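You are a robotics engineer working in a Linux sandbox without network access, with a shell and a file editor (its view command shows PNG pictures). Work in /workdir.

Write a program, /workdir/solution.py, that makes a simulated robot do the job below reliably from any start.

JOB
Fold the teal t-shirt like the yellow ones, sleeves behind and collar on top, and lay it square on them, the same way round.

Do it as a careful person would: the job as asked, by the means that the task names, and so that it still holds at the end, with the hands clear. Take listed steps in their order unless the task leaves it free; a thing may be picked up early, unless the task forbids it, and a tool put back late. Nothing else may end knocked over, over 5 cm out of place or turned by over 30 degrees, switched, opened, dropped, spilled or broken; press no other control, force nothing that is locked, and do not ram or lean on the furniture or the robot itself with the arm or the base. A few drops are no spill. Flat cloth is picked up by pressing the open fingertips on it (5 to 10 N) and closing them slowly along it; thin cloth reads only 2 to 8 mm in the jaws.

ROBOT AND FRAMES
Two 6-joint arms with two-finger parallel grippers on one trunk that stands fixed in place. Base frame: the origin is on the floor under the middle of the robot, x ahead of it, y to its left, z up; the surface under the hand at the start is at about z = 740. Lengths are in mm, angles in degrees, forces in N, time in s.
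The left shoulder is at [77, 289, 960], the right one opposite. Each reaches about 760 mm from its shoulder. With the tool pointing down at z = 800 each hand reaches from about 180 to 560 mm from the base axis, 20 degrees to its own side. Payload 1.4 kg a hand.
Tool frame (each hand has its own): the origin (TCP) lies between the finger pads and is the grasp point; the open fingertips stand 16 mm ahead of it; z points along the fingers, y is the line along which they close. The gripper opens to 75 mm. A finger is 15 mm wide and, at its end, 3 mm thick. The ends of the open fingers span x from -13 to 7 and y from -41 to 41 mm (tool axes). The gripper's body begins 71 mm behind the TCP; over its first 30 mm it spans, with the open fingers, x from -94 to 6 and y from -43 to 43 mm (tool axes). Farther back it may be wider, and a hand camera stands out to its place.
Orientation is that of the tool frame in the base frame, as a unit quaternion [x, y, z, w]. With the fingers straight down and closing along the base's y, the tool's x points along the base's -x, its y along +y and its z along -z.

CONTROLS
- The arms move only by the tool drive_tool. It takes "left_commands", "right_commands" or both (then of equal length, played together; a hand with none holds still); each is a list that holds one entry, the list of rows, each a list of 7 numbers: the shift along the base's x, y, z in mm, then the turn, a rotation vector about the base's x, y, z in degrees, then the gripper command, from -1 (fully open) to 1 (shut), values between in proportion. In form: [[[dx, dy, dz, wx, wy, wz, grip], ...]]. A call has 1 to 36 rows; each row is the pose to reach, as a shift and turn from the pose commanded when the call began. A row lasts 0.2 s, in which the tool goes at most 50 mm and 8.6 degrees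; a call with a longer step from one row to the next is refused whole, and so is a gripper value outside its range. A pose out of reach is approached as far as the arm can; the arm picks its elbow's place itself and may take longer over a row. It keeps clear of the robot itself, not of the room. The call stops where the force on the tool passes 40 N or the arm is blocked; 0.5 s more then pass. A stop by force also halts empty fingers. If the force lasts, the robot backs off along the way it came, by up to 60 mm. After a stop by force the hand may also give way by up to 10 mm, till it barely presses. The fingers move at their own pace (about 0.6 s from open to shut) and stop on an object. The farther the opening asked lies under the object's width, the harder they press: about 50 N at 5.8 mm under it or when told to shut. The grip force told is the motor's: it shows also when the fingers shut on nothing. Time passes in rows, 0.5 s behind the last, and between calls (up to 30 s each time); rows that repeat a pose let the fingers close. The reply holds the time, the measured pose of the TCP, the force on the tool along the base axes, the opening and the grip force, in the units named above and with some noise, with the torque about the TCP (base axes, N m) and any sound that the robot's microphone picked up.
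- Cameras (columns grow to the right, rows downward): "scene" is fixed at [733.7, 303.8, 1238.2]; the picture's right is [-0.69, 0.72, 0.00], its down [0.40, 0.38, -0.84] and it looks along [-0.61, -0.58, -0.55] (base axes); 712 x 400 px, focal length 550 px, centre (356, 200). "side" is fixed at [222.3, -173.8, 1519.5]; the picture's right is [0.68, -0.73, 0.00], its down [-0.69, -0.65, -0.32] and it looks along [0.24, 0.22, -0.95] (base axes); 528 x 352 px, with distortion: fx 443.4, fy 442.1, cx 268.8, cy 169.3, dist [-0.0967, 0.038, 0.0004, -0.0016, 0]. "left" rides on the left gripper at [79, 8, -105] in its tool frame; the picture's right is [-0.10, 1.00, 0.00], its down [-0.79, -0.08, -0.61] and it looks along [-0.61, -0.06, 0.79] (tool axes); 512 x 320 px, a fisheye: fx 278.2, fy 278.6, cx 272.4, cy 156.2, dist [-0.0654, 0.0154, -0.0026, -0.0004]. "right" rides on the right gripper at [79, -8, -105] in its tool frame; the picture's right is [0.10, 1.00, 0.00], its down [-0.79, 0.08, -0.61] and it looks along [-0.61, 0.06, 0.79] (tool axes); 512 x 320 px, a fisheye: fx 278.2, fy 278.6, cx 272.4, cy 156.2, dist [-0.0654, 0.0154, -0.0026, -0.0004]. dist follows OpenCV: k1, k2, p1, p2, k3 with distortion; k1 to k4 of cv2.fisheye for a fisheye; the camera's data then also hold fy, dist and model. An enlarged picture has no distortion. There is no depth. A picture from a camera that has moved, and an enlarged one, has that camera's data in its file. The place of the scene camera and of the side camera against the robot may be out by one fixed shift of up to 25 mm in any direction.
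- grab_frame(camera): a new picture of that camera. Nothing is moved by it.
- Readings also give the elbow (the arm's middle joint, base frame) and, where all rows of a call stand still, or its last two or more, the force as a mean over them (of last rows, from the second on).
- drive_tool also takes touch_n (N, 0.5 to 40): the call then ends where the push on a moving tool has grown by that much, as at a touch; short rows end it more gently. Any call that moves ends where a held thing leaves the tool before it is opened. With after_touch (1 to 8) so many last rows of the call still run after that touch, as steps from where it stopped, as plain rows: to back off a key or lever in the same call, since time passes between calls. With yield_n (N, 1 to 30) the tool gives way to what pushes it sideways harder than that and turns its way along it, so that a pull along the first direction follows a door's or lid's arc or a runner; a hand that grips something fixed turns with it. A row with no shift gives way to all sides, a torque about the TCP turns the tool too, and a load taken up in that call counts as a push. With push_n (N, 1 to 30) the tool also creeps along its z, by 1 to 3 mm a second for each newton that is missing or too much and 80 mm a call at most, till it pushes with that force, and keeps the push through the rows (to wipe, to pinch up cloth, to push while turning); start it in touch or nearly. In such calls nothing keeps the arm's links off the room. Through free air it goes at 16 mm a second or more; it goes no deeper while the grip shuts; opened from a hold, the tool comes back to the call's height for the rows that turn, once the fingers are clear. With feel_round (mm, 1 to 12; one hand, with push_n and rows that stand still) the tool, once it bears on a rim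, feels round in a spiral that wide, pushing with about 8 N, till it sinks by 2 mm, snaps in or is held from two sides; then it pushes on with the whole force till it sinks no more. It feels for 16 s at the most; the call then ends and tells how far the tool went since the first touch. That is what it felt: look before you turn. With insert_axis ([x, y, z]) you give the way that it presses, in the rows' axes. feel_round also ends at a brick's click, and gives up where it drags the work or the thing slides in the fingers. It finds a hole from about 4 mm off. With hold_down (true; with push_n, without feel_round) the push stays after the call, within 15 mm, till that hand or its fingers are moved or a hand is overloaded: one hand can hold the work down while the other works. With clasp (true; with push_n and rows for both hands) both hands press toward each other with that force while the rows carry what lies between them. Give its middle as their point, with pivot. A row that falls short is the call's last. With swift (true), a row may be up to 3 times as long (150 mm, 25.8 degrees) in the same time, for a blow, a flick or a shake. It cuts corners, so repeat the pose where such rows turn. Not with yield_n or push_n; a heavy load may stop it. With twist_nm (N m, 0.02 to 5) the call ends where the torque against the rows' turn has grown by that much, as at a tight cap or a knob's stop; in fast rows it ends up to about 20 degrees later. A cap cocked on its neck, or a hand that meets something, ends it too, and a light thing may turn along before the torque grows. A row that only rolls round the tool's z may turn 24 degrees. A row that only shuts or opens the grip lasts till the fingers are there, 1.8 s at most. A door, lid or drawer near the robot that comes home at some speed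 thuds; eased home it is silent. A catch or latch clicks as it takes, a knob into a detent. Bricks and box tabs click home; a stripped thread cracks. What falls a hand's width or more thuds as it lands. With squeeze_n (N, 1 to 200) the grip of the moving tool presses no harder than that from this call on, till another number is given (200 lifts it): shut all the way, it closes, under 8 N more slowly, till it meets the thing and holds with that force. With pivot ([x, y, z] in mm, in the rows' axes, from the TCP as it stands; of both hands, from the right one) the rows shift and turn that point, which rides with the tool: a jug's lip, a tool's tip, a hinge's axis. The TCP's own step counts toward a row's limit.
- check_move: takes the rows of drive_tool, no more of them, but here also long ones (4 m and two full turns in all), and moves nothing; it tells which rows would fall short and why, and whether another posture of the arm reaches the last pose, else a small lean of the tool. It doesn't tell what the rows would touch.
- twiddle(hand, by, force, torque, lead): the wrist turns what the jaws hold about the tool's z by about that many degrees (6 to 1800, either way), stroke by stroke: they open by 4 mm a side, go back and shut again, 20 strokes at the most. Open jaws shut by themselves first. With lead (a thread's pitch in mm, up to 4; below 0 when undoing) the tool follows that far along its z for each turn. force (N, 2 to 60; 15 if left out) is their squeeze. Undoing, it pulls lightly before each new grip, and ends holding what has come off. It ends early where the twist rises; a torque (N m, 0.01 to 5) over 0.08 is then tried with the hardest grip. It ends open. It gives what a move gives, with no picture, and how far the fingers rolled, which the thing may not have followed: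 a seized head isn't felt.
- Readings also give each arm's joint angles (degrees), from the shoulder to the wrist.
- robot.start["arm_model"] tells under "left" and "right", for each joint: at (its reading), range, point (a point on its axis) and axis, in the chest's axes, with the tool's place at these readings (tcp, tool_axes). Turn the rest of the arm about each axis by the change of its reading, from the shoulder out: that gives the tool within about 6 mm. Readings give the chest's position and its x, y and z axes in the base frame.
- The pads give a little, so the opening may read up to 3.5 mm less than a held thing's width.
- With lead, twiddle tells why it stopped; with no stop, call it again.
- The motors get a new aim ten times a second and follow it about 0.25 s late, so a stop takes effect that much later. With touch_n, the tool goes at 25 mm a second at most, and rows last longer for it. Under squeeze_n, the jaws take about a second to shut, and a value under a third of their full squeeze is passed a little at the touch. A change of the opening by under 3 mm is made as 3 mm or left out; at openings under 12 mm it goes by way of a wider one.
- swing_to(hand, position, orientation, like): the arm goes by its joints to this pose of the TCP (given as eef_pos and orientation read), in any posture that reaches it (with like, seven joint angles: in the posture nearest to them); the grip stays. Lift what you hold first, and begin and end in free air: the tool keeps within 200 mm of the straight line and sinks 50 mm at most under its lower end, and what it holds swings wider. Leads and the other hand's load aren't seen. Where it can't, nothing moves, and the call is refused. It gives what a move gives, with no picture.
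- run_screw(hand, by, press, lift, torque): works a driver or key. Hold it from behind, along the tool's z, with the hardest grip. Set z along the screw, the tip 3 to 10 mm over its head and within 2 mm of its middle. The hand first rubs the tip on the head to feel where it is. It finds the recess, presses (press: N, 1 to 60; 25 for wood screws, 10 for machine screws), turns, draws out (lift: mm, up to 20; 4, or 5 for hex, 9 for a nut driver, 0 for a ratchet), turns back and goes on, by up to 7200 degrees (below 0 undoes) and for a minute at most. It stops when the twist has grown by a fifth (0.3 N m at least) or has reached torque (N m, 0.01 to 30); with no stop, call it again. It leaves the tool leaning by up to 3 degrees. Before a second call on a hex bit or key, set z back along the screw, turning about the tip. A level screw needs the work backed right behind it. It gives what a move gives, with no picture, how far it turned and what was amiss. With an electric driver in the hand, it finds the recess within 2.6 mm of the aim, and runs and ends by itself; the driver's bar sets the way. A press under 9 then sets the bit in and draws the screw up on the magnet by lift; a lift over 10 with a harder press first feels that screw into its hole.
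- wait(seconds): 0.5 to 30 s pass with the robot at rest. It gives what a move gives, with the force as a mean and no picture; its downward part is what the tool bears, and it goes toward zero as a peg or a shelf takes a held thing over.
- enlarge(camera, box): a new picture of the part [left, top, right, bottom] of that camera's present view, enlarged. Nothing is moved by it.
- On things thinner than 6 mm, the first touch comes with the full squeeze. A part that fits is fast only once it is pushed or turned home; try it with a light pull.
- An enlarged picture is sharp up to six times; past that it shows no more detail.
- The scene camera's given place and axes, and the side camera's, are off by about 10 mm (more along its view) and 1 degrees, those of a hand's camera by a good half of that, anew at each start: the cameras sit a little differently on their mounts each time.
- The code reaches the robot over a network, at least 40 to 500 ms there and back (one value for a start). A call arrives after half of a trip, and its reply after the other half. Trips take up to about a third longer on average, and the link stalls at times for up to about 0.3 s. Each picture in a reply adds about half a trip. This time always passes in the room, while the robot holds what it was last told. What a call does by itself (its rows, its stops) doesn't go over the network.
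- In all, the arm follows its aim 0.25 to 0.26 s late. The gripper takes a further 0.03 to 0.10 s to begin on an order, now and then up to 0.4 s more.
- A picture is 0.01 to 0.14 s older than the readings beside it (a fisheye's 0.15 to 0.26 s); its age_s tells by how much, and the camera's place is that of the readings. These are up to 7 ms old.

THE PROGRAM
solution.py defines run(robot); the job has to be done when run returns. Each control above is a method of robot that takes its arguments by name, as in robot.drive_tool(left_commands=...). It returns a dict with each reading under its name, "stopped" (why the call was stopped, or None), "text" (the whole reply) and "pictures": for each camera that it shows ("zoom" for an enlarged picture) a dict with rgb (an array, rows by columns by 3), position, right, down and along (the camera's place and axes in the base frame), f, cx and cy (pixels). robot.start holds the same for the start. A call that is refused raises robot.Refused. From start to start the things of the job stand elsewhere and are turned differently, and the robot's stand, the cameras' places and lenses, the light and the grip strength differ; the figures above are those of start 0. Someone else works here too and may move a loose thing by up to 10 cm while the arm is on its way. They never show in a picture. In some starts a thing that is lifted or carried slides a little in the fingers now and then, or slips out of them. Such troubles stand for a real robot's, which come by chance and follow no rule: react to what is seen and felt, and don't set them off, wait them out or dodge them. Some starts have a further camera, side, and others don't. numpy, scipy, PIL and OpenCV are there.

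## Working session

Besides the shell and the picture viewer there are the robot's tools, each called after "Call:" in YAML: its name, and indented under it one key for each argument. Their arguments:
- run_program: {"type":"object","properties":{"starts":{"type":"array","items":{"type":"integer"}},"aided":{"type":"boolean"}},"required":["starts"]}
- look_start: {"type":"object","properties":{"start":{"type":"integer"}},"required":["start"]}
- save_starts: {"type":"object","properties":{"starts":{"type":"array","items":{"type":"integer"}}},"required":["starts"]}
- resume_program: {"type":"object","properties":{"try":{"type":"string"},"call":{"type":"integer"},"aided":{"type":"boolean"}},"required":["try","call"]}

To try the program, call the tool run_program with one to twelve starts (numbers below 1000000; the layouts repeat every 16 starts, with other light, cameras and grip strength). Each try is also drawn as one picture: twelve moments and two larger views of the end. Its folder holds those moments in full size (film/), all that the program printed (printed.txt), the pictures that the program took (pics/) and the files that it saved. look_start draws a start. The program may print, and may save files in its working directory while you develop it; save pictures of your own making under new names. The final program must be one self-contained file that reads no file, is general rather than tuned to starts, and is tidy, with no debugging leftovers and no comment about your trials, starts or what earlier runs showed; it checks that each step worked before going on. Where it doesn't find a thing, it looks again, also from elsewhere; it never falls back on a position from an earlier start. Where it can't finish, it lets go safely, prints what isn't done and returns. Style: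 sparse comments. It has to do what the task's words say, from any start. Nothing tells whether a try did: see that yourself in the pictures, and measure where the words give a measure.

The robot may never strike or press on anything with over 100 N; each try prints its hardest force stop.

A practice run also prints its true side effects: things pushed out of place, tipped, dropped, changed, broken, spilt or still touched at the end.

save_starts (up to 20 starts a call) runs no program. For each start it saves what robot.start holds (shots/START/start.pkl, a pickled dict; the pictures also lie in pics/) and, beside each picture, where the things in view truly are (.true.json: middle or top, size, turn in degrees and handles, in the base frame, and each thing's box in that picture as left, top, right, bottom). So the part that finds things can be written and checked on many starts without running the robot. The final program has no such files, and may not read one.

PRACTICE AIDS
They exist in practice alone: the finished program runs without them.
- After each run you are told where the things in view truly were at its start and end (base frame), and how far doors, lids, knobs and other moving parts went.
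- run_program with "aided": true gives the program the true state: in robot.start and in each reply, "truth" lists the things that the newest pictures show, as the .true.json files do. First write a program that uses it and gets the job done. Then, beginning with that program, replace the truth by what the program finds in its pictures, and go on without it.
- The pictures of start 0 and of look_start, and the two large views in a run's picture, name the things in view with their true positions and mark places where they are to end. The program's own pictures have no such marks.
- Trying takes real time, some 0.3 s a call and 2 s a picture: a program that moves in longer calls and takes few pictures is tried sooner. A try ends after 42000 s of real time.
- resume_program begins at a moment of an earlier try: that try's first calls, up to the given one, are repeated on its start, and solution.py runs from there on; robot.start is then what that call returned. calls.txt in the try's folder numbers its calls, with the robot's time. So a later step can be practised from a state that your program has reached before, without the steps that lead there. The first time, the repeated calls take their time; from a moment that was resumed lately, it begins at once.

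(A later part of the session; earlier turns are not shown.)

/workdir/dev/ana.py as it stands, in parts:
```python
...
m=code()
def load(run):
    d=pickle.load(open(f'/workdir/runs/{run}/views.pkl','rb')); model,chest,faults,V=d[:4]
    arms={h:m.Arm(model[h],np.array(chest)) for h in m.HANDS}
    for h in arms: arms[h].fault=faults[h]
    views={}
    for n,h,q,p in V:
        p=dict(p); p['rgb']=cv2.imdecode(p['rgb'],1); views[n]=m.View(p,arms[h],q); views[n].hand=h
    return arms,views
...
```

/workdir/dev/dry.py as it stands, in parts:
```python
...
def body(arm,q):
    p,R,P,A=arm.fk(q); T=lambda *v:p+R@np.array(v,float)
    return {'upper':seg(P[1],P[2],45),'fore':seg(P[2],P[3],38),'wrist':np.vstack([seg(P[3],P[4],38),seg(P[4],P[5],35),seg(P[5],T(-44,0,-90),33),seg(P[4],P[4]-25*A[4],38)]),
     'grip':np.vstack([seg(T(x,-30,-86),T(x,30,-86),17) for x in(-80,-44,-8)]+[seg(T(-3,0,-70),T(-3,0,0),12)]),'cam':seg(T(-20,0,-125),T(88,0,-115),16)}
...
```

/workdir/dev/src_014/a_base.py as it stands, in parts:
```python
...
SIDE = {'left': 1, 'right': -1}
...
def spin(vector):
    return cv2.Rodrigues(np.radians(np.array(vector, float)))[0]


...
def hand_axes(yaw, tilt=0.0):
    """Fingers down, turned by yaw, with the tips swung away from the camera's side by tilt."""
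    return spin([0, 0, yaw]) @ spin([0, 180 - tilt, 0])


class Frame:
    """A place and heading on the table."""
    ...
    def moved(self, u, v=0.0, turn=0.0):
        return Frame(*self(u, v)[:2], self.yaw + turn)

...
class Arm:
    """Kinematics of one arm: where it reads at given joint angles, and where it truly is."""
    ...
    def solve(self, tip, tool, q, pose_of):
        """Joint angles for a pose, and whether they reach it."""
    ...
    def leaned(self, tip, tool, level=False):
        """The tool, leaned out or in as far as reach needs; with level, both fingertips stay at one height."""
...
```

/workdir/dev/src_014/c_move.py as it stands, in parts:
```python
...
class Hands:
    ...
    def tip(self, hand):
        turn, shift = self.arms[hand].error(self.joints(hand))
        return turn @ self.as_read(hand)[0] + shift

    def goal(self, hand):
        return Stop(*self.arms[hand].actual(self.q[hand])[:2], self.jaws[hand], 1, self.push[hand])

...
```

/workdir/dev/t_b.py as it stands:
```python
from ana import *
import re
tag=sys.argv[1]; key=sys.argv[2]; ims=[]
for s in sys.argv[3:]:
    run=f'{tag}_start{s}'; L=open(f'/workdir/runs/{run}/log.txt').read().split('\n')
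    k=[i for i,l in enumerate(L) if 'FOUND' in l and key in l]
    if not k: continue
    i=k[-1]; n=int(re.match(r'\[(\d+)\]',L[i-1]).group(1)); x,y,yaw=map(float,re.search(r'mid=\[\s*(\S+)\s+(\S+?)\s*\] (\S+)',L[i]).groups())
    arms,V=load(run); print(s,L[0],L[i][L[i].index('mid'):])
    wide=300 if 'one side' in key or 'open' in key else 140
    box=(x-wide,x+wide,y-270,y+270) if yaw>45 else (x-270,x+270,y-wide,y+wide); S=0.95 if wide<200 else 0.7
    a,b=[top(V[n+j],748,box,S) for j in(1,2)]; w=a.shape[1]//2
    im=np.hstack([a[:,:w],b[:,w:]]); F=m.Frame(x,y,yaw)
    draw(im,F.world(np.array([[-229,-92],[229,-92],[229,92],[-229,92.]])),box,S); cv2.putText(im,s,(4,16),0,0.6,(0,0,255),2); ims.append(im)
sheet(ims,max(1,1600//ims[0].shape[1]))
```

```bash
cd /workdir/dev; cat > t_lean.py <<'E'
from ana import *
import dry, lib1
st=pickle.load(open('/workdir/shots/7/start.pkl','rb'))
A={h:m.Arm(st['arm_model'][h],np.array([0,0,960.])) for h in m.HANDS}
B={h:lib1.Arm(st['arm_model'][h],np.array([0,0,960.])) for h in m.HANDS}
for F in [m.Frame(339,-107,-13),m.Frame(354,-112,-10),m.Frame(366,-118,-4),m.Frame(404,-117,4)]:
  end=F.moved(-85)
  for lean in (0,10,20,30,40,50):
    o=''
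    for h in m.HANDS:
        tool=end.axes@m.spin([0,-lean,0])@m.hand_axes(-90*m.SIDE[h],25); tip=end(0,m.SIDE[h]*65,66)
        q,ok=A[h].solve(tip,tool,A[h].zero,A[h].chain); b=dry.body(B[h],q)
        g={k:round((np.maximum(u[:,0]-165,u[:,2]-850)-u[:,3]).min()) for k,u in b.items() if k in('wrist','grip','cam')}
        o+=f' {h[0]} x={tip[0]:.0f} {ok} q={q.round()} {g}'
    print(F.place,lean,o)
E
OMP_NUM_THREADS=1 python3 t_lean.py; python3 -c "
import pickle;st=pickle.load(open('/workdir/shots/7/start.pkl','rb'));print(st['arm_model']['left'])"
```

```text
[ 339. -107.] 0  l x=271 True q=[ 53.  25. 112.  26.  71. -47.] {'wrist': 74, 'grip': 60, 'cam': 99} r x=242 True q=[ 33.  -7. 150.  18.  73. -41.] {'wrist': 42, 'grip': 35, 'cam': 30}
[ 339. -107.] 10  l x=271 True q=[ 56.  20. 122.  14.  78. -46.] {'wrist': 54, 'grip': 43, 'cam': 76} r x=242 True q=[ 40. -13. 157.  10.  83. -37.] {'wrist': 36, 'grip': 28, 'cam': 20}
[ 339. -107.] 20  l x=271 True q=[ 60.  16. 131.   2.  86. -46.] {'wrist': 36, 'grip': 33, 'cam': 60} r x=242 True q=[ 49. -16. 163.   2.  94. -34.] {'wrist': 31, 'grip': 19, 'cam': 17}
[ 339. -107.] 30  l x=271 True q=[ 64.  15. 138. -11.  95. -47.] {'wrist': 22, 'grip': 20, 'cam': 49} r x=242 True q=[ 58. -16. 168.  -7. 107. -31.] {'wrist': 22, 'grip': 7, 'cam': 11}
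[ 339. -107.] 40  l x=271 True q=[ 68.  17. 145. -26. 104. -50.] {'wrist': 11, 'grip': 5, 'cam': 32} r x=242 True q=[ 67. -10. 172. -18. 120. -29.] {'wrist': 11, 'grip': -7, 'cam': 2}
[ 339. -107.] 50  l x=271 True q=[ 72.  22. 150. -43. 112. -53.] {'wrist': -3, 'grip': -12, 'cam': 18} r x=242 False q=[ 76.   1. 172. -33. 133. -28.] {'wrist': 4, 'grip': -16, 'cam': -6}
[ 354. -112.] 0  l x=282 True q=[ 52.  27. 109.  26.  72. -45.] {'wrist': 84, 'grip': 65, 'cam': 108} r x=259 True q=[ 28.  -3. 147.  20.  71. -49.] {'wrist': 60, 'grip': 41, 'cam': 55}
[ 354. -112.] 10  l x=282 True q=[ 56.  22. 119.  15.  80. -44.] {'wrist': 65, 'grip': 52, 'cam': 84} r x=259 True q=[ 34. -10. 155.  11.  79. -46.] {'wrist': 41, 'grip': 28, 'cam': 41}
[ 354. -112.] 20  l x=282 True q=[ 60.  19. 127.   3.  88. -44.] {'wrist': 46, 'grip': 35, 'cam': 68} r x=259 True q=[ 41. -15. 162.   1.  88. -43.] {'wrist': 31, 'grip': 19, 'cam': 27}
[ 354. -112.] 30  l x=282 True q=[ 64.  17. 135. -10.  97. -45.] {'wrist': 28, 'grip': 20, 'cam': 50} r x=259 True q=[ 49. -17. 169.  -9. 100. -41.] {'wrist': 22, 'grip': 7, 'cam': 14}
[ 354. -112.] 40  l x=282 True q=[ 68.  19. 141. -24. 106. -48.] {'wrist': 12, 'grip': 7, 'cam': 37} r x=259 False q=[ 58. -12. 172. -23. 113. -40.] {'wrist': 22, 'grip': 3, 'cam': 11}
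[ 354. -112.] 50  l x=282 True q=[ 72.  24. 146. -40. 114. -52.] {'wrist': -2, 'grip': -3, 'cam': 22} r x=259 False q=[ 67.  -0. 172. -43. 126. -40.] {'wrist': 22, 'grip': -1, 'cam': 10}
[ 366. -118.] 0  l x=286 True q=[ 54.  28. 107.  25.  74. -38.] {'wrist': 87, 'grip': 72, 'cam': 108} r x=277 True q=[ 22.   0. 143.  25.  68. -62.] {'wrist': 75, 'grip': 62, 'cam': 86}
[ 366. -118.] 10  l x=286 True q=[ 57.  24. 115.  15.  83. -37.] {'wrist': 68, 'grip': 55, 'cam': 84} r x=277 True q=[ 26.  -8. 152.  14.  73. -59.] {'wrist': 58, 'grip': 46, 'cam': 70}
[ 366. -118.] 20  l x=286 True q=[ 62.  22. 123.   4.  92. -37.] {'wrist': 49, 'grip': 38, 'cam': 65} r x=277 True q=[ 31. -14. 161.   3.  80. -57.] {'wrist': 39, 'grip': 31, 'cam': 51}
[ 366. -118.] 30  l x=286 True q=[ 66.  21. 129.  -7. 102. -39.] {'wrist': 31, 'grip': 23, 'cam': 50} r x=277 True q=[ 37. -18. 170. -10.  89. -55.] {'wrist': 22, 'grip': 18, 'cam': 35}
[ 366. -118.] 40  l x=286 True q=[ 70.  22. 134. -19. 111. -41.] {'wrist': 15, 'grip': 10, 'cam': 34} r x=277 False q=[ 44. -17. 172. -26.  99. -55.] {'wrist': 39, 'grip': 31, 'cam': 45}
[ 366. -118.] 50  l x=286 True q=[ 74.  27. 139. -33. 120. -46.] {'wrist': 0, 'grip': -3, 'cam': 20} r x=277 False q=[ 52.  -8. 172. -48. 110. -55.] {'wrist': 58, 'grip': 43, 'cam': 53}
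[ 404. -117.] 0  l x=315 True q=[ 52.  32. 101.  26.  76. -32.] {'wrist': 113, 'grip': 100, 'cam': 124} r x=324 True q=[ 16.  11. 131.  33.  66. -77.] {'wrist': 125, 'grip': 110, 'cam': 146}
[ 404. -117.] 10  l x=315 True q=[ 56.  29. 108.  17.  86. -31.] {'wrist': 87, 'grip': 83, 'cam': 107} r x=324 True q=[ 17.   3. 141.  20.  68. -76.] {'wrist': 99, 'grip': 88, 'cam': 122}
[ 404. -117.] 20  l x=315 True q=[ 60.  27. 115.   7.  95. -32.] {'wrist': 64, 'grip': 64, 'cam': 84} r x=324 True q=[ 19.  -3. 152.   6.  71. -75.] {'wrist': 73, 'grip': 68, 'cam': 99}
[ 404. -117.] 30  l x=315 True q=[ 64.  26. 120.  -2. 105. -34.] {'wrist': 52, 'grip': 46, 'cam': 63} r x=324 True q=[ 21.  -7. 162. -10.  74. -74.] {'wrist': 52, 'grip': 51, 'cam': 78}
[ 404. -117.] 40  l x=315 True q=[ 68.  28. 125. -13. 115. -37.] {'wrist': 37, 'grip': 31, 'cam': 44} r x=324 True q=[ 24.  -6. 172. -31.  79. -74.] {'wrist': 37, 'grip': 36, 'cam': 58}
[ 404. -117.] 50  l x=315 True q=[ 71.  31. 129. -25. 124. -41.] {'wrist': 19, 'grip': 19, 'cam': 28} r x=324 False q=[ 27.   6. 172. -61.  84. -75.] {'wrist': 48, 'grip': 67, 'cam': 81}
{'at': [13.68, 9.85, 0.0, 91.46, 78.55, 89.67, 13.4], 'range': [[-148.0, 173.0], [-88.0, 118.0], [0.0, 0.0], [2.0, 175.0], [-88.0, 88.0], [2.0, 178.0], [-118.0, 118.0]], 'point': [[60.0, 300.0, -40.9], [79.4, 295.2, 0.0], [79.4, 295.2, 0.0], [123.3, 284.6, 260.1], [368.2, 225.0, 270.9], [406.7, 215.6, 197.0], [368.4, 224.7, 161.6]], 'axis': [[0.0, 0.0, -1.0], [0.2365, 0.9716, 0.0], [0.0, 0.0, 0.0], [0.2365, 0.9716, 0.0], [0.2365, 0.9716, 0.0], [0.9716, -0.2365, 0.0025], [-0.0011, 0.0063, 1.0]], 'slides': [False, False, False, False, False, False, False], 'tcp': [324.5, 224.1, 30.6], 'tool_axes': [[-1.0, 0.005, -0.0011], [0.005, 1.0, -0.0063], [0.0011, -0.0063, -1.0]]}
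```

View /workdir/runs/015_start7/film.png

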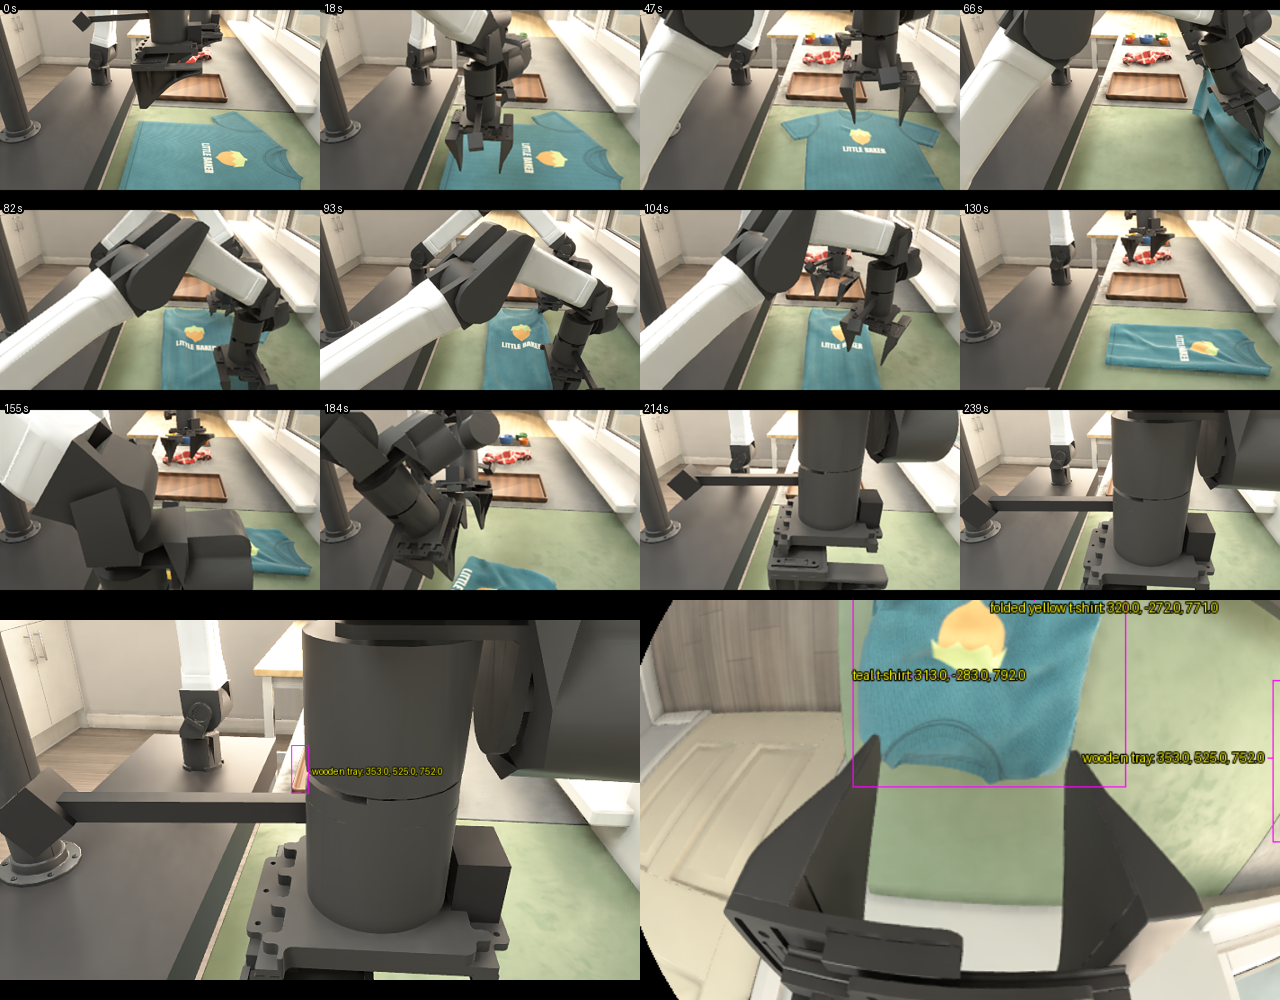

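```bash
cd /workdir/dev; OMP_NUM_THREADS=1 python3 t_b.py 015 narrowed 0 10 12 3 5 7 13 15 18 34 4 9 | cut -c1-200
```

```text
0 start 0 0.0 {'G': 1} mid=[460. 109.] -2.6 edges=[[94, 84, 87], [84, 99, 102]] match=0.92
10 start 10 0.0 {'G': 2, 'RISE': [(0.18, 0.17), (0.42, 0.46)]} mid=[460. 138.] 2.7 edges=[[85, 99, 103], [85, 93, 89]] match=0.80
12 start 12 0.0 {'G': 1} mid=[459. 139.] -0.0 edges=[[83, 90, 91], [80, 82, 86]] match=0.82
3 start 3 0.0 {'G': 2, 'RISE': [(0.18, 0.17), (0.42, 0.46)]} mid=[462. 136.] 0.0 edges=[[84, 83, 69], [84, 106, 114]] match=0.79
5 start 5 0.0 {'G': 2, 'RISE': [(0.18, 0.17), (0.42, 0.46)]} mid=[472. 145.] -0.8 edges=[[91, 101, 105], [85, 90, 90]] match=0.94
7 start 7 0.0 {'G': 1} mid=[462. 136.] 0.1 edges=[[105, 108, 109], [78, 88, 91]] match=0.88
13 start 13 0.0 {'G': 3, 'NEAR_FOLD': (88.0, 102.0), 'FAR_FOLD': (88.0, 102.0)} mid=[460. 136.] 0.1 edges=[[93, 108, 111], [78, 88, 79]] match=0.84
15 start 15 0.0 {'G': 2, 'RISE': [(0.18, 0.17), (0.42, 0.46)]} mid=[462. 140.] 2.5 edges=[[77, 81, 85], [80, 97, 95]] match=0.77
18 start 18 0.0 {'G': 1} mid=[472. 141.] 2.0 edges=[[90, 102, 90], [86, 100, 96]] match=0.90
34 start 34 0.0 {'G': 3, 'NEAR_FOLD': (88.0, 102.0), 'FAR_FOLD': (88.0, 102.0)} mid=[474. 151.] 0.3 edges=[[108, 113, 108], [92, 93, 95]] match=0.90
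4 start 4 0.0 {'G': 3, 'NEAR_FOLD': (88.0, 102.0), 'FAR_FOLD': (88.0, 102.0)} mid=[453. 132.] 0.1 edges=[[76, 101, 113], [70, 89, 96]] match=0.84
9 start 9 0.0 {'G': 3, 'NEAR_FOLD': (88.0, 102.0), 'FAR_FOLD': (88.0, 102.0)} mid=[459. 105.] -1.5 edges=[[99, 113, 108], [82, 93, 93]] match=0.88
```

View /tmp/m.png

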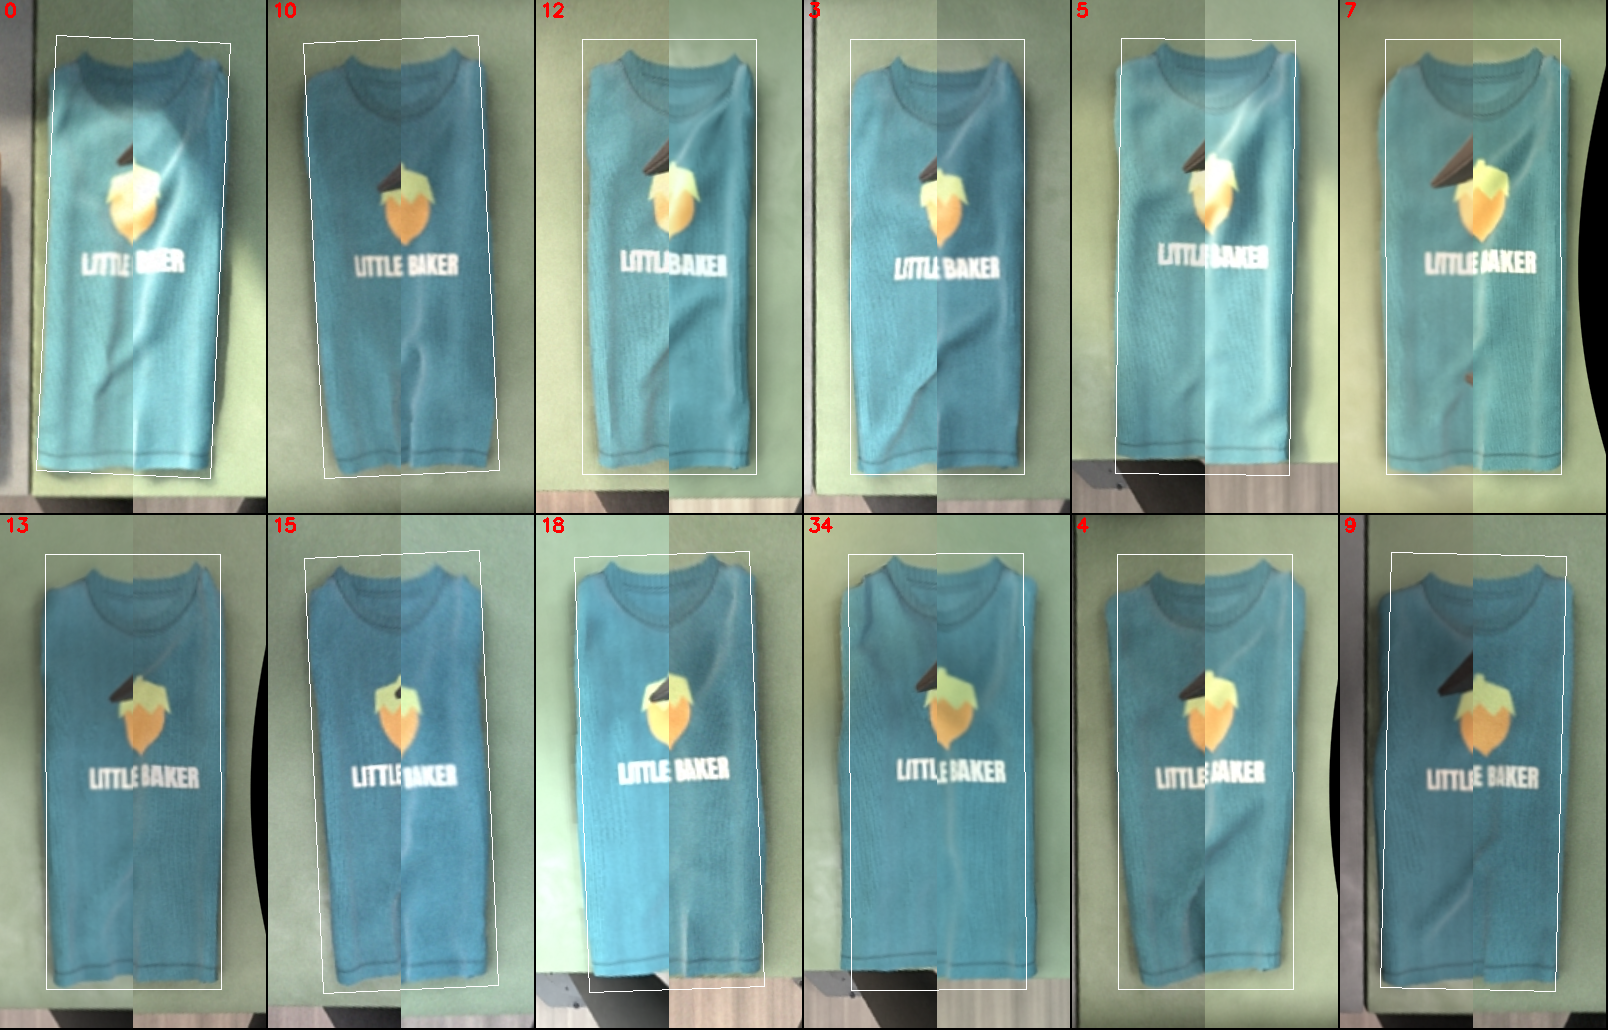

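```bash
cd /workdir/dev; OMP_NUM_THREADS=1 python3 t_b.py 015 "both sides" 0 10 12 3 5 7 13 15 18 34 4 9 | cut -c1-200; grep -A3 -E "press<slide" ../runs/015_start{0,10,12,3,5,7,13,15,18,34,4,9}/log.txt | grep -E "press<slide" | cut -c1-220
```

```text
0 start 0 0.0 {'G': 1} mid=[398. -33.] 91.5 edges=[[86, 90, 89], [85, 98, 103]] match=0.94
10 start 10 0.0 {'G': 2, 'RISE': [(0.18, 0.17), (0.42, 0.46)]} mid=[393. 115.] 88.8 edges=[[94, 95, 103], [93, 92, 98]] match=0.92
12 start 12 0.0 {'G': 1} mid=[397.  74.] 89.6 edges=[[84, 87, 90], [90, 84, 88]] match=0.95
3 start 3 0.0 {'G': 2, 'RISE': [(0.18, 0.17), (0.42, 0.46)]} mid=[391.  25.] 91.3 edges=[[85, 88, 81], [97, 95, 109]] match=0.94
5 start 5 0.0 {'G': 2, 'RISE': [(0.18, 0.17), (0.42, 0.46)]} mid=[397. 132.] 89.7 edges=[[89, 100, 101], [93, 87, 96]] match=0.94
7 start 7 0.0 {'G': 1} mid=[391. 133.] 88.7 edges=[[104, 106, 103], [82, 87, 97]] match=0.94
13 start 13 0.0 {'G': 3, 'NEAR_FOLD': (88.0, 102.0), 'FAR_FOLD': (88.0, 102.0)} mid=[400.  77.] 91.6 edges=[[94, 102, 108], [87, 88, 91]] match=0.91
15 start 15 0.0 {'G': 2, 'RISE': [(0.18, 0.17), (0.42, 0.46)]} mid=[401.  67.] 88.7 edges=[[85, 81, 83], [90, 95, 105]] match=0.92
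18 start 18 0.0 {'G': 1} mid=[400. 134.] 89.6 edges=[[87, 97, 91], [91, 100, 105]] match=0.96
34 start 34 0.0 {'G': 3, 'NEAR_FOLD': (88.0, 102.0), 'FAR_FOLD': (88.0, 102.0)} mid=[404. 130.] 87.9 edges=[[96, 107, 102], [99, 97, 110]] match=0.93
4 start 4 0.0 {'G': 3, 'NEAR_FOLD': (88.0, 102.0), 'FAR_FOLD': (88.0, 102.0)} mid=[399.  23.] 91.3 edges=[[87, 100, 110], [83, 89, 98]] match=0.88
9 start 9 0.0 {'G': 3, 'NEAR_FOLD': (88.0, 102.0), 'FAR_FOLD': (88.0, 102.0)} mid=[399. -35.] 91.5 edges=[[99, 109, 107], [96, 93, 101]] match=0.88
../runs/015_start0/log.txt:[28] press<slide rows=8 t=38.8 real=157 | l [579, 50, 747] e=[-3, 2, 4] F=[-9, 3, 9] w=74.9 | r [345, -182, 745] e=[-5, 0, 2] F=[-1, 0, 9] w=74.9  
../runs/015_start0/log.txt:[72] press<slide rows=7 t=103.8 real=1592 | l [350, 76, 748] e=[-4, 0, 2] F=[-1, 2, 8] w=74.5 | r [446, -178, 746] e=[0, -2, 0] F=[-2, 0, 7] w=74.9  
../runs/015_start10/log.txt:[22] press<slide rows=7 t=35.8 real=119 | l [527, 201, 743] e=[-2, 0, 0] F=[5, -3, 9] w=74.9 | r [294, -35, 743] e=[-6, -5, 0] F=[-2, -2, 9] w=74.9  
../runs/015_start10/log.txt:[60] press<slide rows=7 t=104.4 real=1553 | l [346, 226, 748] e=[-7, 0, 2] F=[-2, 1, 10] w=74.8 | r [429, -31, 742] e=[-5, 0, -4] F=[-5, -3, 7] w=74.9  
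../runs/015_start12/log.txt:[22] press<slide rows=7 t=29.0 real=89 | l [574, 152, 745] e=[-5, 2, 2] F=[-2, 0, 8] w=75.0 | r [349, -82, 745] e=[-2, -1, 2] F=[-1, -3, 10] w=74.8  
../runs/015_start12/log.txt:[60] press<slide rows=7 t=86.4 real=1303 | l [349, 183, 749] e=[-6, -1, 3] F=[-2, 2, 10] w=74.8 | r [438, -73, 748] e=[-2, -1, 2] F=[0, 1, 7] w=74.6  
../runs/015_start3/log.txt:[22] press<slide rows=7 t=28.9 real=119 | l [575, 100, 742] e=[-5, 0, -1] F=[8, -3, 10] w=74.9 | r [344, -134, 746] e=[-6, -4, 3] F=[-1, -2, 12] w=74.9  
../runs/015_start3/log.txt:[60] press<slide rows=7 t=88.9 real=1450 | l [340, 135, 748] e=[-6, 1, 2] F=[0, 1, 11] w=74.9 | r [436, -119, 747] e=[-2, -1, 1] F=[1, 1, 7] w=74.9  
../runs/015_start5/log.txt:[22] press<slide rows=7 t=31.2 real=102 | l [627, 200, 746] e=[-3, 0, 3] F=[-8, 1, 8] w=74.9 | r [399, -33, 745] e=[-1, -1, 2] F=[-2, -2, 9] w=74.9  
../runs/015_start5/log.txt:[66] press<slide rows=7 t=100.2 real=1569 | l [349, 242, 748] e=[-6, -1, 2] F=[-1, 0, 10] w=74.9 | r [439, -16, 748] e=[-1, -2, 2] F=[-7, -6, 7] w=74.6  
../runs/015_start7/log.txt:[22] press<slide rows=7 t=35.3 real=129 | l [527, 200, 744] e=[-2, -1, 1] F=[-4, 1, 9] w=75.0 | r [292, -27, 746] e=[-5, 0, 3] F=[-2, -3, 10] w=75.0  
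../runs/015_start7/log.txt:[60] press<slide rows=7 t=107.5 real=1690 | l [345, 242, 748] e=[-7, -2, 2] F=[-2, 0, 10] w=74.5 | r [430, -13, 749] e=[-2, 0, 3] F=[-3, 0, 7] w=75.0  
../runs/015_start13/log.txt:[22] press<slide rows=7 t=30.5 real=100 | l [575, 152, 745] e=[-5, 2, 2] F=[-4, 1, 8] w=75.0 | r [347, -82, 747] e=[-3, -2, 4] F=[0, -2, 10] w=74.8  
../runs/015_start13/log.txt:[60] press<slide rows=7 t=93.9 real=1572 | l [349, 184, 748] e=[-6, -1, 2] F=[-3, 2, 11] w=74.8 | r [445, -68, 749] e=[-4, -1, 3] F=[-4, -3, 8] w=74.8  
../runs/015_start15/log.txt:[22] press<slide rows=7 t=27.3 real=118 | l [576, 152, 738] e=[-5, 1, -5] F=[-3, 0, 8] w=75.1 | r [349, -81, 744] e=[-3, -1, 1] F=[1, -1, 8] w=74.9  
../runs/015_start15/log.txt:[66] press<slide rows=7 t=87.3 real=1412 | l [354, 178, 746] e=[-7, 0, 0] F=[-1, 2, 9] w=74.5 | r [439, -81, 745] e=[-2, -2, -1] F=[1, 2, 7] w=74.9  
../runs/015_start18/log.txt:[22] press<slide rows=7 t=29.1 real=118 | l [628, 199, 747] e=[-3, -3, 4] F=[-6, 0, 9] w=75.0 | r [398, -30, 745] e=[-3, -2, 2] F=[-1, -2, 8] w=75.0  
../runs/015_start18/log.txt:[66] press<slide rows=7 t=95.8 real=1524 | l [354, 242, 749] e=[-5, -3, 3] F=[-2, 0, 10] w=74.8 | r [438, -13, 747] e=[-5, -2, 1] F=[3, 4, 9] w=74.5  
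../runs/015_start34/log.txt:[22] press<slide rows=8 t=28.8 real=114 | l [628, 201, 748] e=[-3, -2, 5] F=[2, 0, 11] w=75.0 | r [398, -29, 746] e=[-3, -2, 3] F=[-2, -2, 10] w=74.8  
../runs/015_start34/log.txt:[78] press<slide rows=7 t=110.7 real=1369 | l [360, 239, 750] e=[-5, -2, 4] F=[-1, 1, 10] w=74.8 | r [441, -20, 748] e=[-1, -3, 2] F=[-3, -2, 7] w=74.6  
../runs/015_start4/log.txt:[22] press<slide rows=7 t=37.0 real=125 | l [527, 100, 744] e=[-3, -1, 1] F=[-3, 3, 9] w=74.9 | r [293, -134, 746] e=[-8, -4, 3] F=[-1, -2, 12] w=74.9  
../runs/015_start4/log.txt:[60] press<slide rows=7 t=107.6 real=1533 | l [350, 132, 747] e=[-5, 0, 1] F=[0, 1, 11] w=74.9 | r [444, -123, 747] e=[-2, -2, 1] F=[0, 0, 7] w=74.9  
../runs/015_start9/log.txt:[22] press<slide rows=8 t=36.9 real=134 | l [578, 50, 748] e=[-3, 1, 5] F=[-3, 0, 10] w=75.0 | r [346, -181, 744] e=[-4, -1, 1] F=[0, 0, 11] w=74.9  
../runs/015_start9/log.txt:[60] press<slide rows=7 t=106.2 real=1613 | l [350, 73, 750] e=[-4, 0, 4] F=[-1, 2, 11] w=74.6 | r [442, -180, 746] e=[-5, -2, 0] F=[-3, 0, 8] w=74.8  
```

View /tmp/m.png

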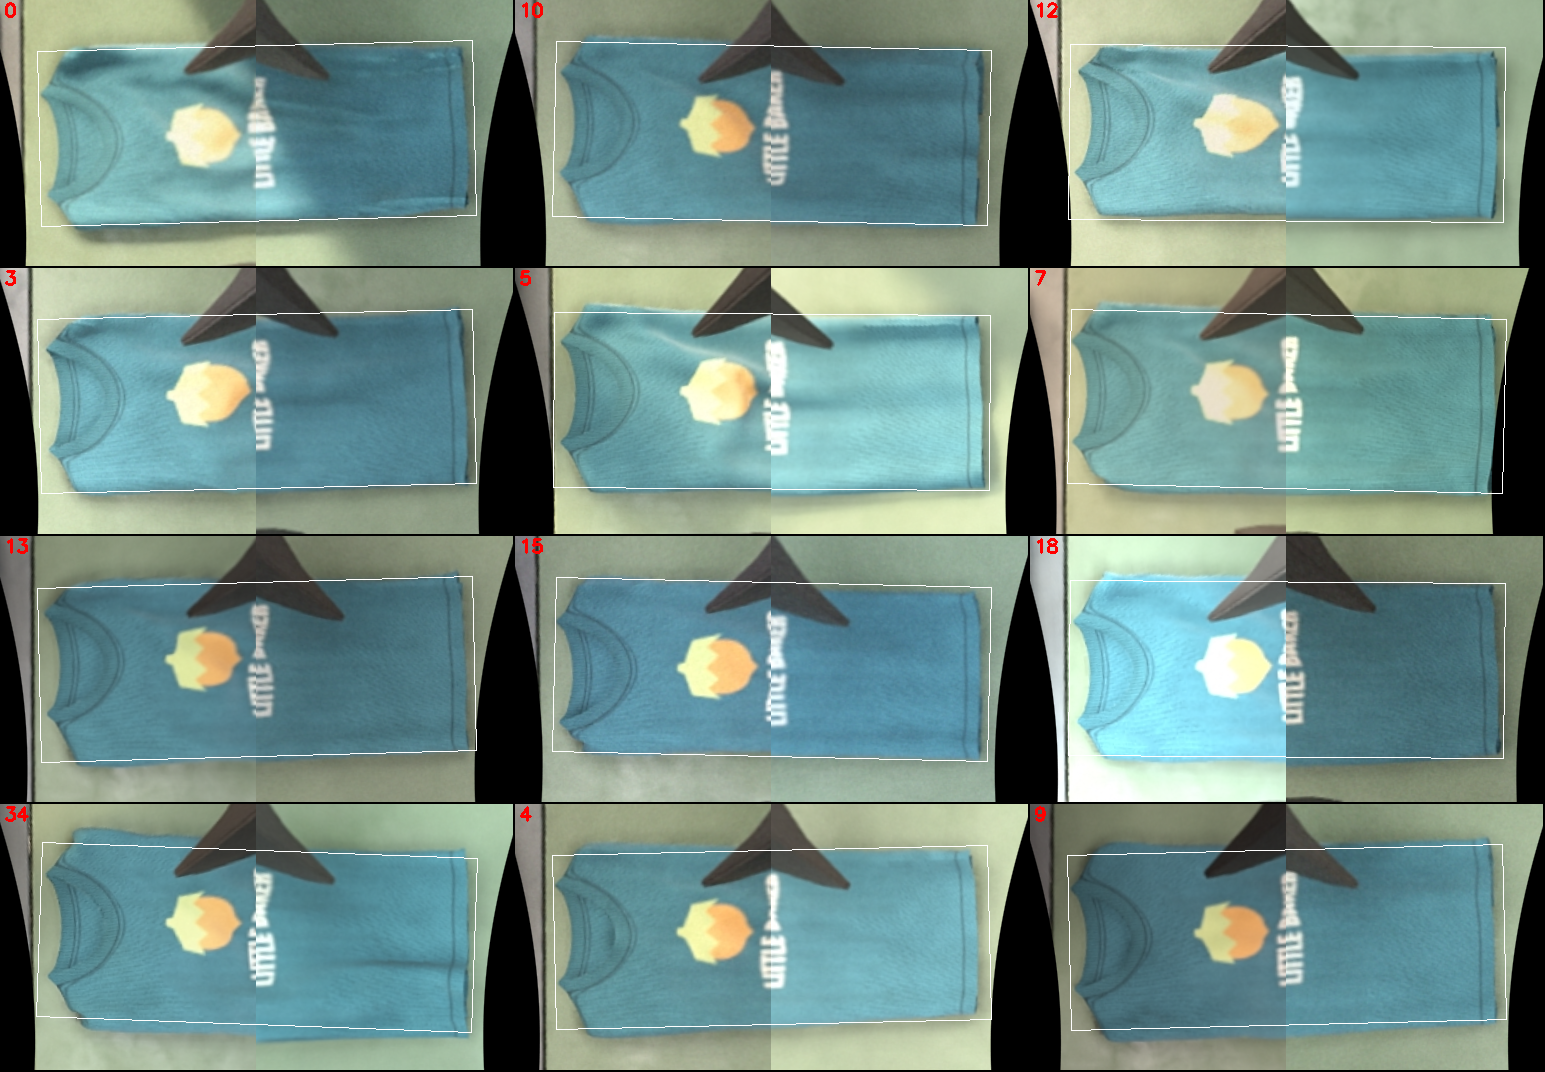

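```bash
cd /workdir/dev; cat > t_tb.py <<'E'
from ana import *
import dry, lib1, itertools
st=pickle.load(open('/workdir/shots/7/start.pkl','rb'))
A={h:m.Arm(st['arm_model'][h],np.array([0,0,960.])) for h in m.HANDS}
B={h:lib1.Arm(st['arm_model'][h],np.array([0,0,960.])) for h in m.HANDS}
def frames(y0,goal):
    s=m.Frame(395,y0,90)
    return [(sh,m.Frame(*(s.place+(goal.place-s.place)*[sh,sh**3]),90-92.7*sh)) for sh in (0,0.5,0.8,1)]
CASES=[f for y0,g in[(130,m.Frame(460,140,0)),(-35,m.Frame(460,110,0)),(130,m.Frame(475,145,0))] for f in frames(y0,g)]
def bodies(h,u,v,yaw,tilt):
    out=[]
    for sh,F in CASES:
        tip=F(u*1.025,v*1.025,7)
        try: tool=A[h].leaned(tip,m.hand_axes(F.yaw+yaw,tilt*sh),True)
        except m.Trouble: return None
        q,ok=A[h].solve(tip,tool,A[h].zero,A[h].actual); b=dry.body(B[h],q)
        w=np.vstack([b['cam'],b['wrist']])
        if (np.maximum(w[:,0]-165,w[:,2]-850)-w[:,3]).min()<10 or (w[:,2]-w[:,3]).min()<760: return None
        out.append(np.vstack(list(b.values())))
    return out
def gap(a,b): return min((np.linalg.norm(u[:,None,:3]-v[None,:,:3],axis=2)-u[:,None,3]-v[None,:,3]).min() for u,v in zip(a,b))
if __name__=='__main__':
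    print('now',gap(bodies('left',110,42,-30,0),bodies('right',-145,-44,-32,0)))
    L={k:b for k in itertools.product((110,150),(20,0,-20,-40),(-30,-60,-90),(0,25)) if (b:=bodies('left',*k))}
    R={k:b for k in itertools.product((-145,-175),(-20,0,20,40),(0,-32,-60,-90),(0,-25,25)) if (b:=bodies('right',*k))}
    print(len(L),len(R)); res=[]
    for l in L:
        for r in R:
            g=gap([L[l][i] for i in(3,7,11)],[R[r][i] for i in(3,7,11)])
            if g>12:
                g=gap(L[l],R[r]); ll=-(l[1]-37*np.cos(np.radians(l[2]))); lr=r[1]+37*np.cos(np.radians(r[2]))
                res.append((round(min(ll,lr)),round(ll),round(lr),round(g),l,r))
    for x in sorted(res,reverse=True)[:40]: print(x)
E
time OMP_NUM_THREADS=1 python3 t_tb.py
```

```text
now 60.02162906798125
32 27
(51, 58, 51, 22, (150, -40, -60, 0), (-175, 20, -32, -25))
(51, 58, 51, 17, (150, -40, -60, 25), (-175, 20, -32, -25))
(51, 52, 51, 17, (110, -20, -30, 25), (-175, 20, -32, -25))
(51, 52, 51, 14, (150, -20, -30, 25), (-175, 20, -32, -25))
(38, 72, 38, 50, (150, -40, -30, 0), (-145, 20, -60, -25))
(38, 72, 38, 48, (150, -40, -30, 25), (-145, 20, -60, -25))
(38, 72, 38, 42, (110, -40, -30, 25), (-145, 20, -60, -25))
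(38, 72, 38, 38, (110, -40, -30, 0), (-145, 20, -60, -25))
(38, 72, 38, 36, (110, -40, -30, 25), (-145, 20, -60, 0))
(38, 72, 38, 31, (110, -40, -30, 0), (-145, 20, -60, 0))
(38, 72, 38, 30, (150, -40, -30, 25), (-145, 20, -60, 0))
(38, 72, 38, 29, (150, -40, -30, 0), (-145, 20, -60, 0))
(38, 72, 38, 24, (110, -40, -30, 25), (-145, 20, -60, 25))
(38, 72, 38, 17, (150, -40, -30, 0), (-145, 20, -60, 25))
(38, 72, 38, 14, (150, -40, -30, 25), (-145, 20, -60, 25))
(38, 72, 38, 4, (110, -40, -30, 0), (-145, 20, -60, 25))
(38, 58, 38, 60, (150, -40, -60, 0), (-145, 20, -60, -25))
(38, 58, 38, 58, (110, -40, -60, 25), (-145, 20, -60, -25))
(38, 58, 38, 57, (150, -40, -60, 25), (-145, 20, -60, -25))
(38, 58, 38, 53, (110, -40, -60, 0), (-145, 20, -60, -25))
(38, 58, 38, 42, (110, -40, -60, 25), (-145, 20, -60, 0))
(38, 58, 38, 40, (150, -40, -60, 0), (-145, 20, -60, 0))
(38, 58, 38, 36, (150, -40, -60, 25), (-145, 20, -60, 0))
(38, 58, 38, 34, (110, -40, -60, 0), (-145, 20, -60, 0))
(38, 58, 38, 25, (150, -40, -60, 25), (-145, 20, -60, 25))
(38, 58, 38, 24, (110, -40, -60, 25), (-145, 20, -60, 25))
(38, 58, 38, 19, (150, -40, -60, 0), (-145, 20, -60, 25))
(38, 58, 38, 13, (110, -40, -60, 0), (-145, 20, -60, 25))
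(38, 52, 38, 58, (150, -20, -30, 25), (-145, 20, -60, -25))
(38, 52, 38, 56, (150, -20, -30, 0), (-145, 20, -60, -25))
(38, 52, 38, 54, (110, -20, -30, 25), (-145, 20, -60, -25))
(38, 52, 38, 49, (110, -20, -30, 0), (-145, 20, -60, -25))
(38, 52, 38, 45, (110, -20, -30, 25), (-145, 20, -60, 0))
(38, 52, 38, 39, (150, -20, -30, 25), (-145, 20, -60, 0))
(38, 52, 38, 38, (110, -20, -30, 0), (-145, 20, -60, 0))
(38, 52, 38, 37, (150, -20, -30, 0), (-145, 20, -60, 0))
(38, 52, 38, 37, (110, -20, -30, 25), (-145, 20, -60, 25))
(38, 52, 38, 23, (150, -20, -30, 0), (-145, 20, -60, 25))
(38, 52, 38, 20, (150, -20, -30, 25), (-145, 20, -60, 25))
(38, 52, 38, 20, (110, -20, -30, 0), (-145, 20, -60, 25))
real	0m9.423s
user	0m9.362s
sys	0m0.052s
```

```bash
cd /workdir/dev; sed -i 's/\[sh,sh\*\*3\]/[sh,sh]/; s/for sh in (0,0.5,0.8,1)/for sh in (0,0.5,0.75,1)/' t_tb.py; cat > t_tb2.py <<'E'
from t_tb import *
for l in [(120,-20,-30,0),(120,-30,-30,0),(135,-25,-30,0),(135,-35,-45,0)]:
    bl=bodies('left',*l)
    print(l,bl is not None)
    if bl is None: continue
    for u in(-130,-145,-160):
      o=''
      for v,yaw in itertools.product((15,25,35),(-35,-50,-65)):
        br=bodies('right',u,v,yaw,0); o+=f' {v},{yaw}:{"--" if br is None else round(gap(bl,br))}'
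      print('   ',u,o)
for v,yaw in itertools.product((15,25,35),(-35,-50,-65)):
    F=m.Frame(460,140,-2.7); tip=F(-145*1.025,v,7)
    try:
        tool=A['right'].leaned(tip,m.hand_axes(F.yaw+yaw),True); q,ok=A['right'].solve(tip,tool,A['right'].zero,A['right'].actual); print(v,yaw,q.round(),np.degrees(np.arccos(-tool[2,2])).round())
    except m.Trouble: print(v,yaw,'no')
E
OMP_NUM_THREADS=1 python3 t_tb2.py
```

```text
(120, -20, -30, 0) True
    -130  15,-35:-- 15,-50:0 15,-65:-- 25,-35:-- 25,-50:-3 25,-65:-- 35,-35:-- 35,-50:-7 35,-65:--
    -145  15,-35:-- 15,-50:1 15,-65:-- 25,-35:-- 25,-50:-4 25,-65:-- 35,-35:-- 35,-50:-5 35,-65:--
    -160  15,-35:0 15,-50:6 15,-65:-- 25,-35:-- 25,-50:-2 25,-65:-- 35,-35:-- 35,-50:-6 35,-65:--
(120, -30, -30, 0) True
    -130  15,-35:-- 15,-50:-8 15,-65:-- 25,-35:-- 25,-50:-9 25,-65:-- 35,-35:-- 35,-50:-14 35,-65:--
    -145  15,-35:-- 15,-50:-6 15,-65:-- 25,-35:-- 25,-50:-11 25,-65:-- 35,-35:-- 35,-50:-12 35,-65:--
    -160  15,-35:-7 15,-50:-1 15,-65:-- 25,-35:-- 25,-50:-9 25,-65:-- 35,-35:-- 35,-50:-13 35,-65:--
(135, -25, -30, 0) True
    -130  15,-35:-- 15,-50:-2 15,-65:-- 25,-35:-- 25,-50:-4 25,-65:-- 35,-35:-- 35,-50:-8 35,-65:--
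    -145  15,-35:-- 15,-50:0 15,-65:-- 25,-35:-- 25,-50:-5 25,-65:-- 35,-35:-- 35,-50:-7 35,-65:--
    -160  15,-35:-1 15,-50:4 15,-65:-- 25,-35:-- 25,-50:-4 25,-65:-- 35,-35:-- 35,-50:-9 35,-65:--
(135, -35, -45, 0) True
    -130  15,-35:-- 15,-50:1 15,-65:-- 25,-35:-- 25,-50:-2 25,-65:-- 35,-35:-- 35,-50:-6 35,-65:--
    -145  15,-35:-- 15,-50:2 15,-65:-- 25,-35:-- 25,-50:-2 25,-65:-- 35,-35:-- 35,-50:-4 35,-65:--
    -160  15,-35:1 15,-50:7 15,-65:-- 25,-35:-- 25,-50:-1 25,-65:-- 35,-35:-- 35,-50:-5 35,-65:--
15 -35 [57. 72. 41. 67. 90. 94.] 0.0
15 -50 [ 57.  68.  50.  63.  90. 110.] 0.0
15 -65 no
25 -35 no
25 -50 [ 57.  71.  43.  66.  90. 110.] 0.0
25 -65 no
35 -35 no
35 -50 [ 57.  73.  39.  66.  87. 110.] 3.0
35 -65 no
```

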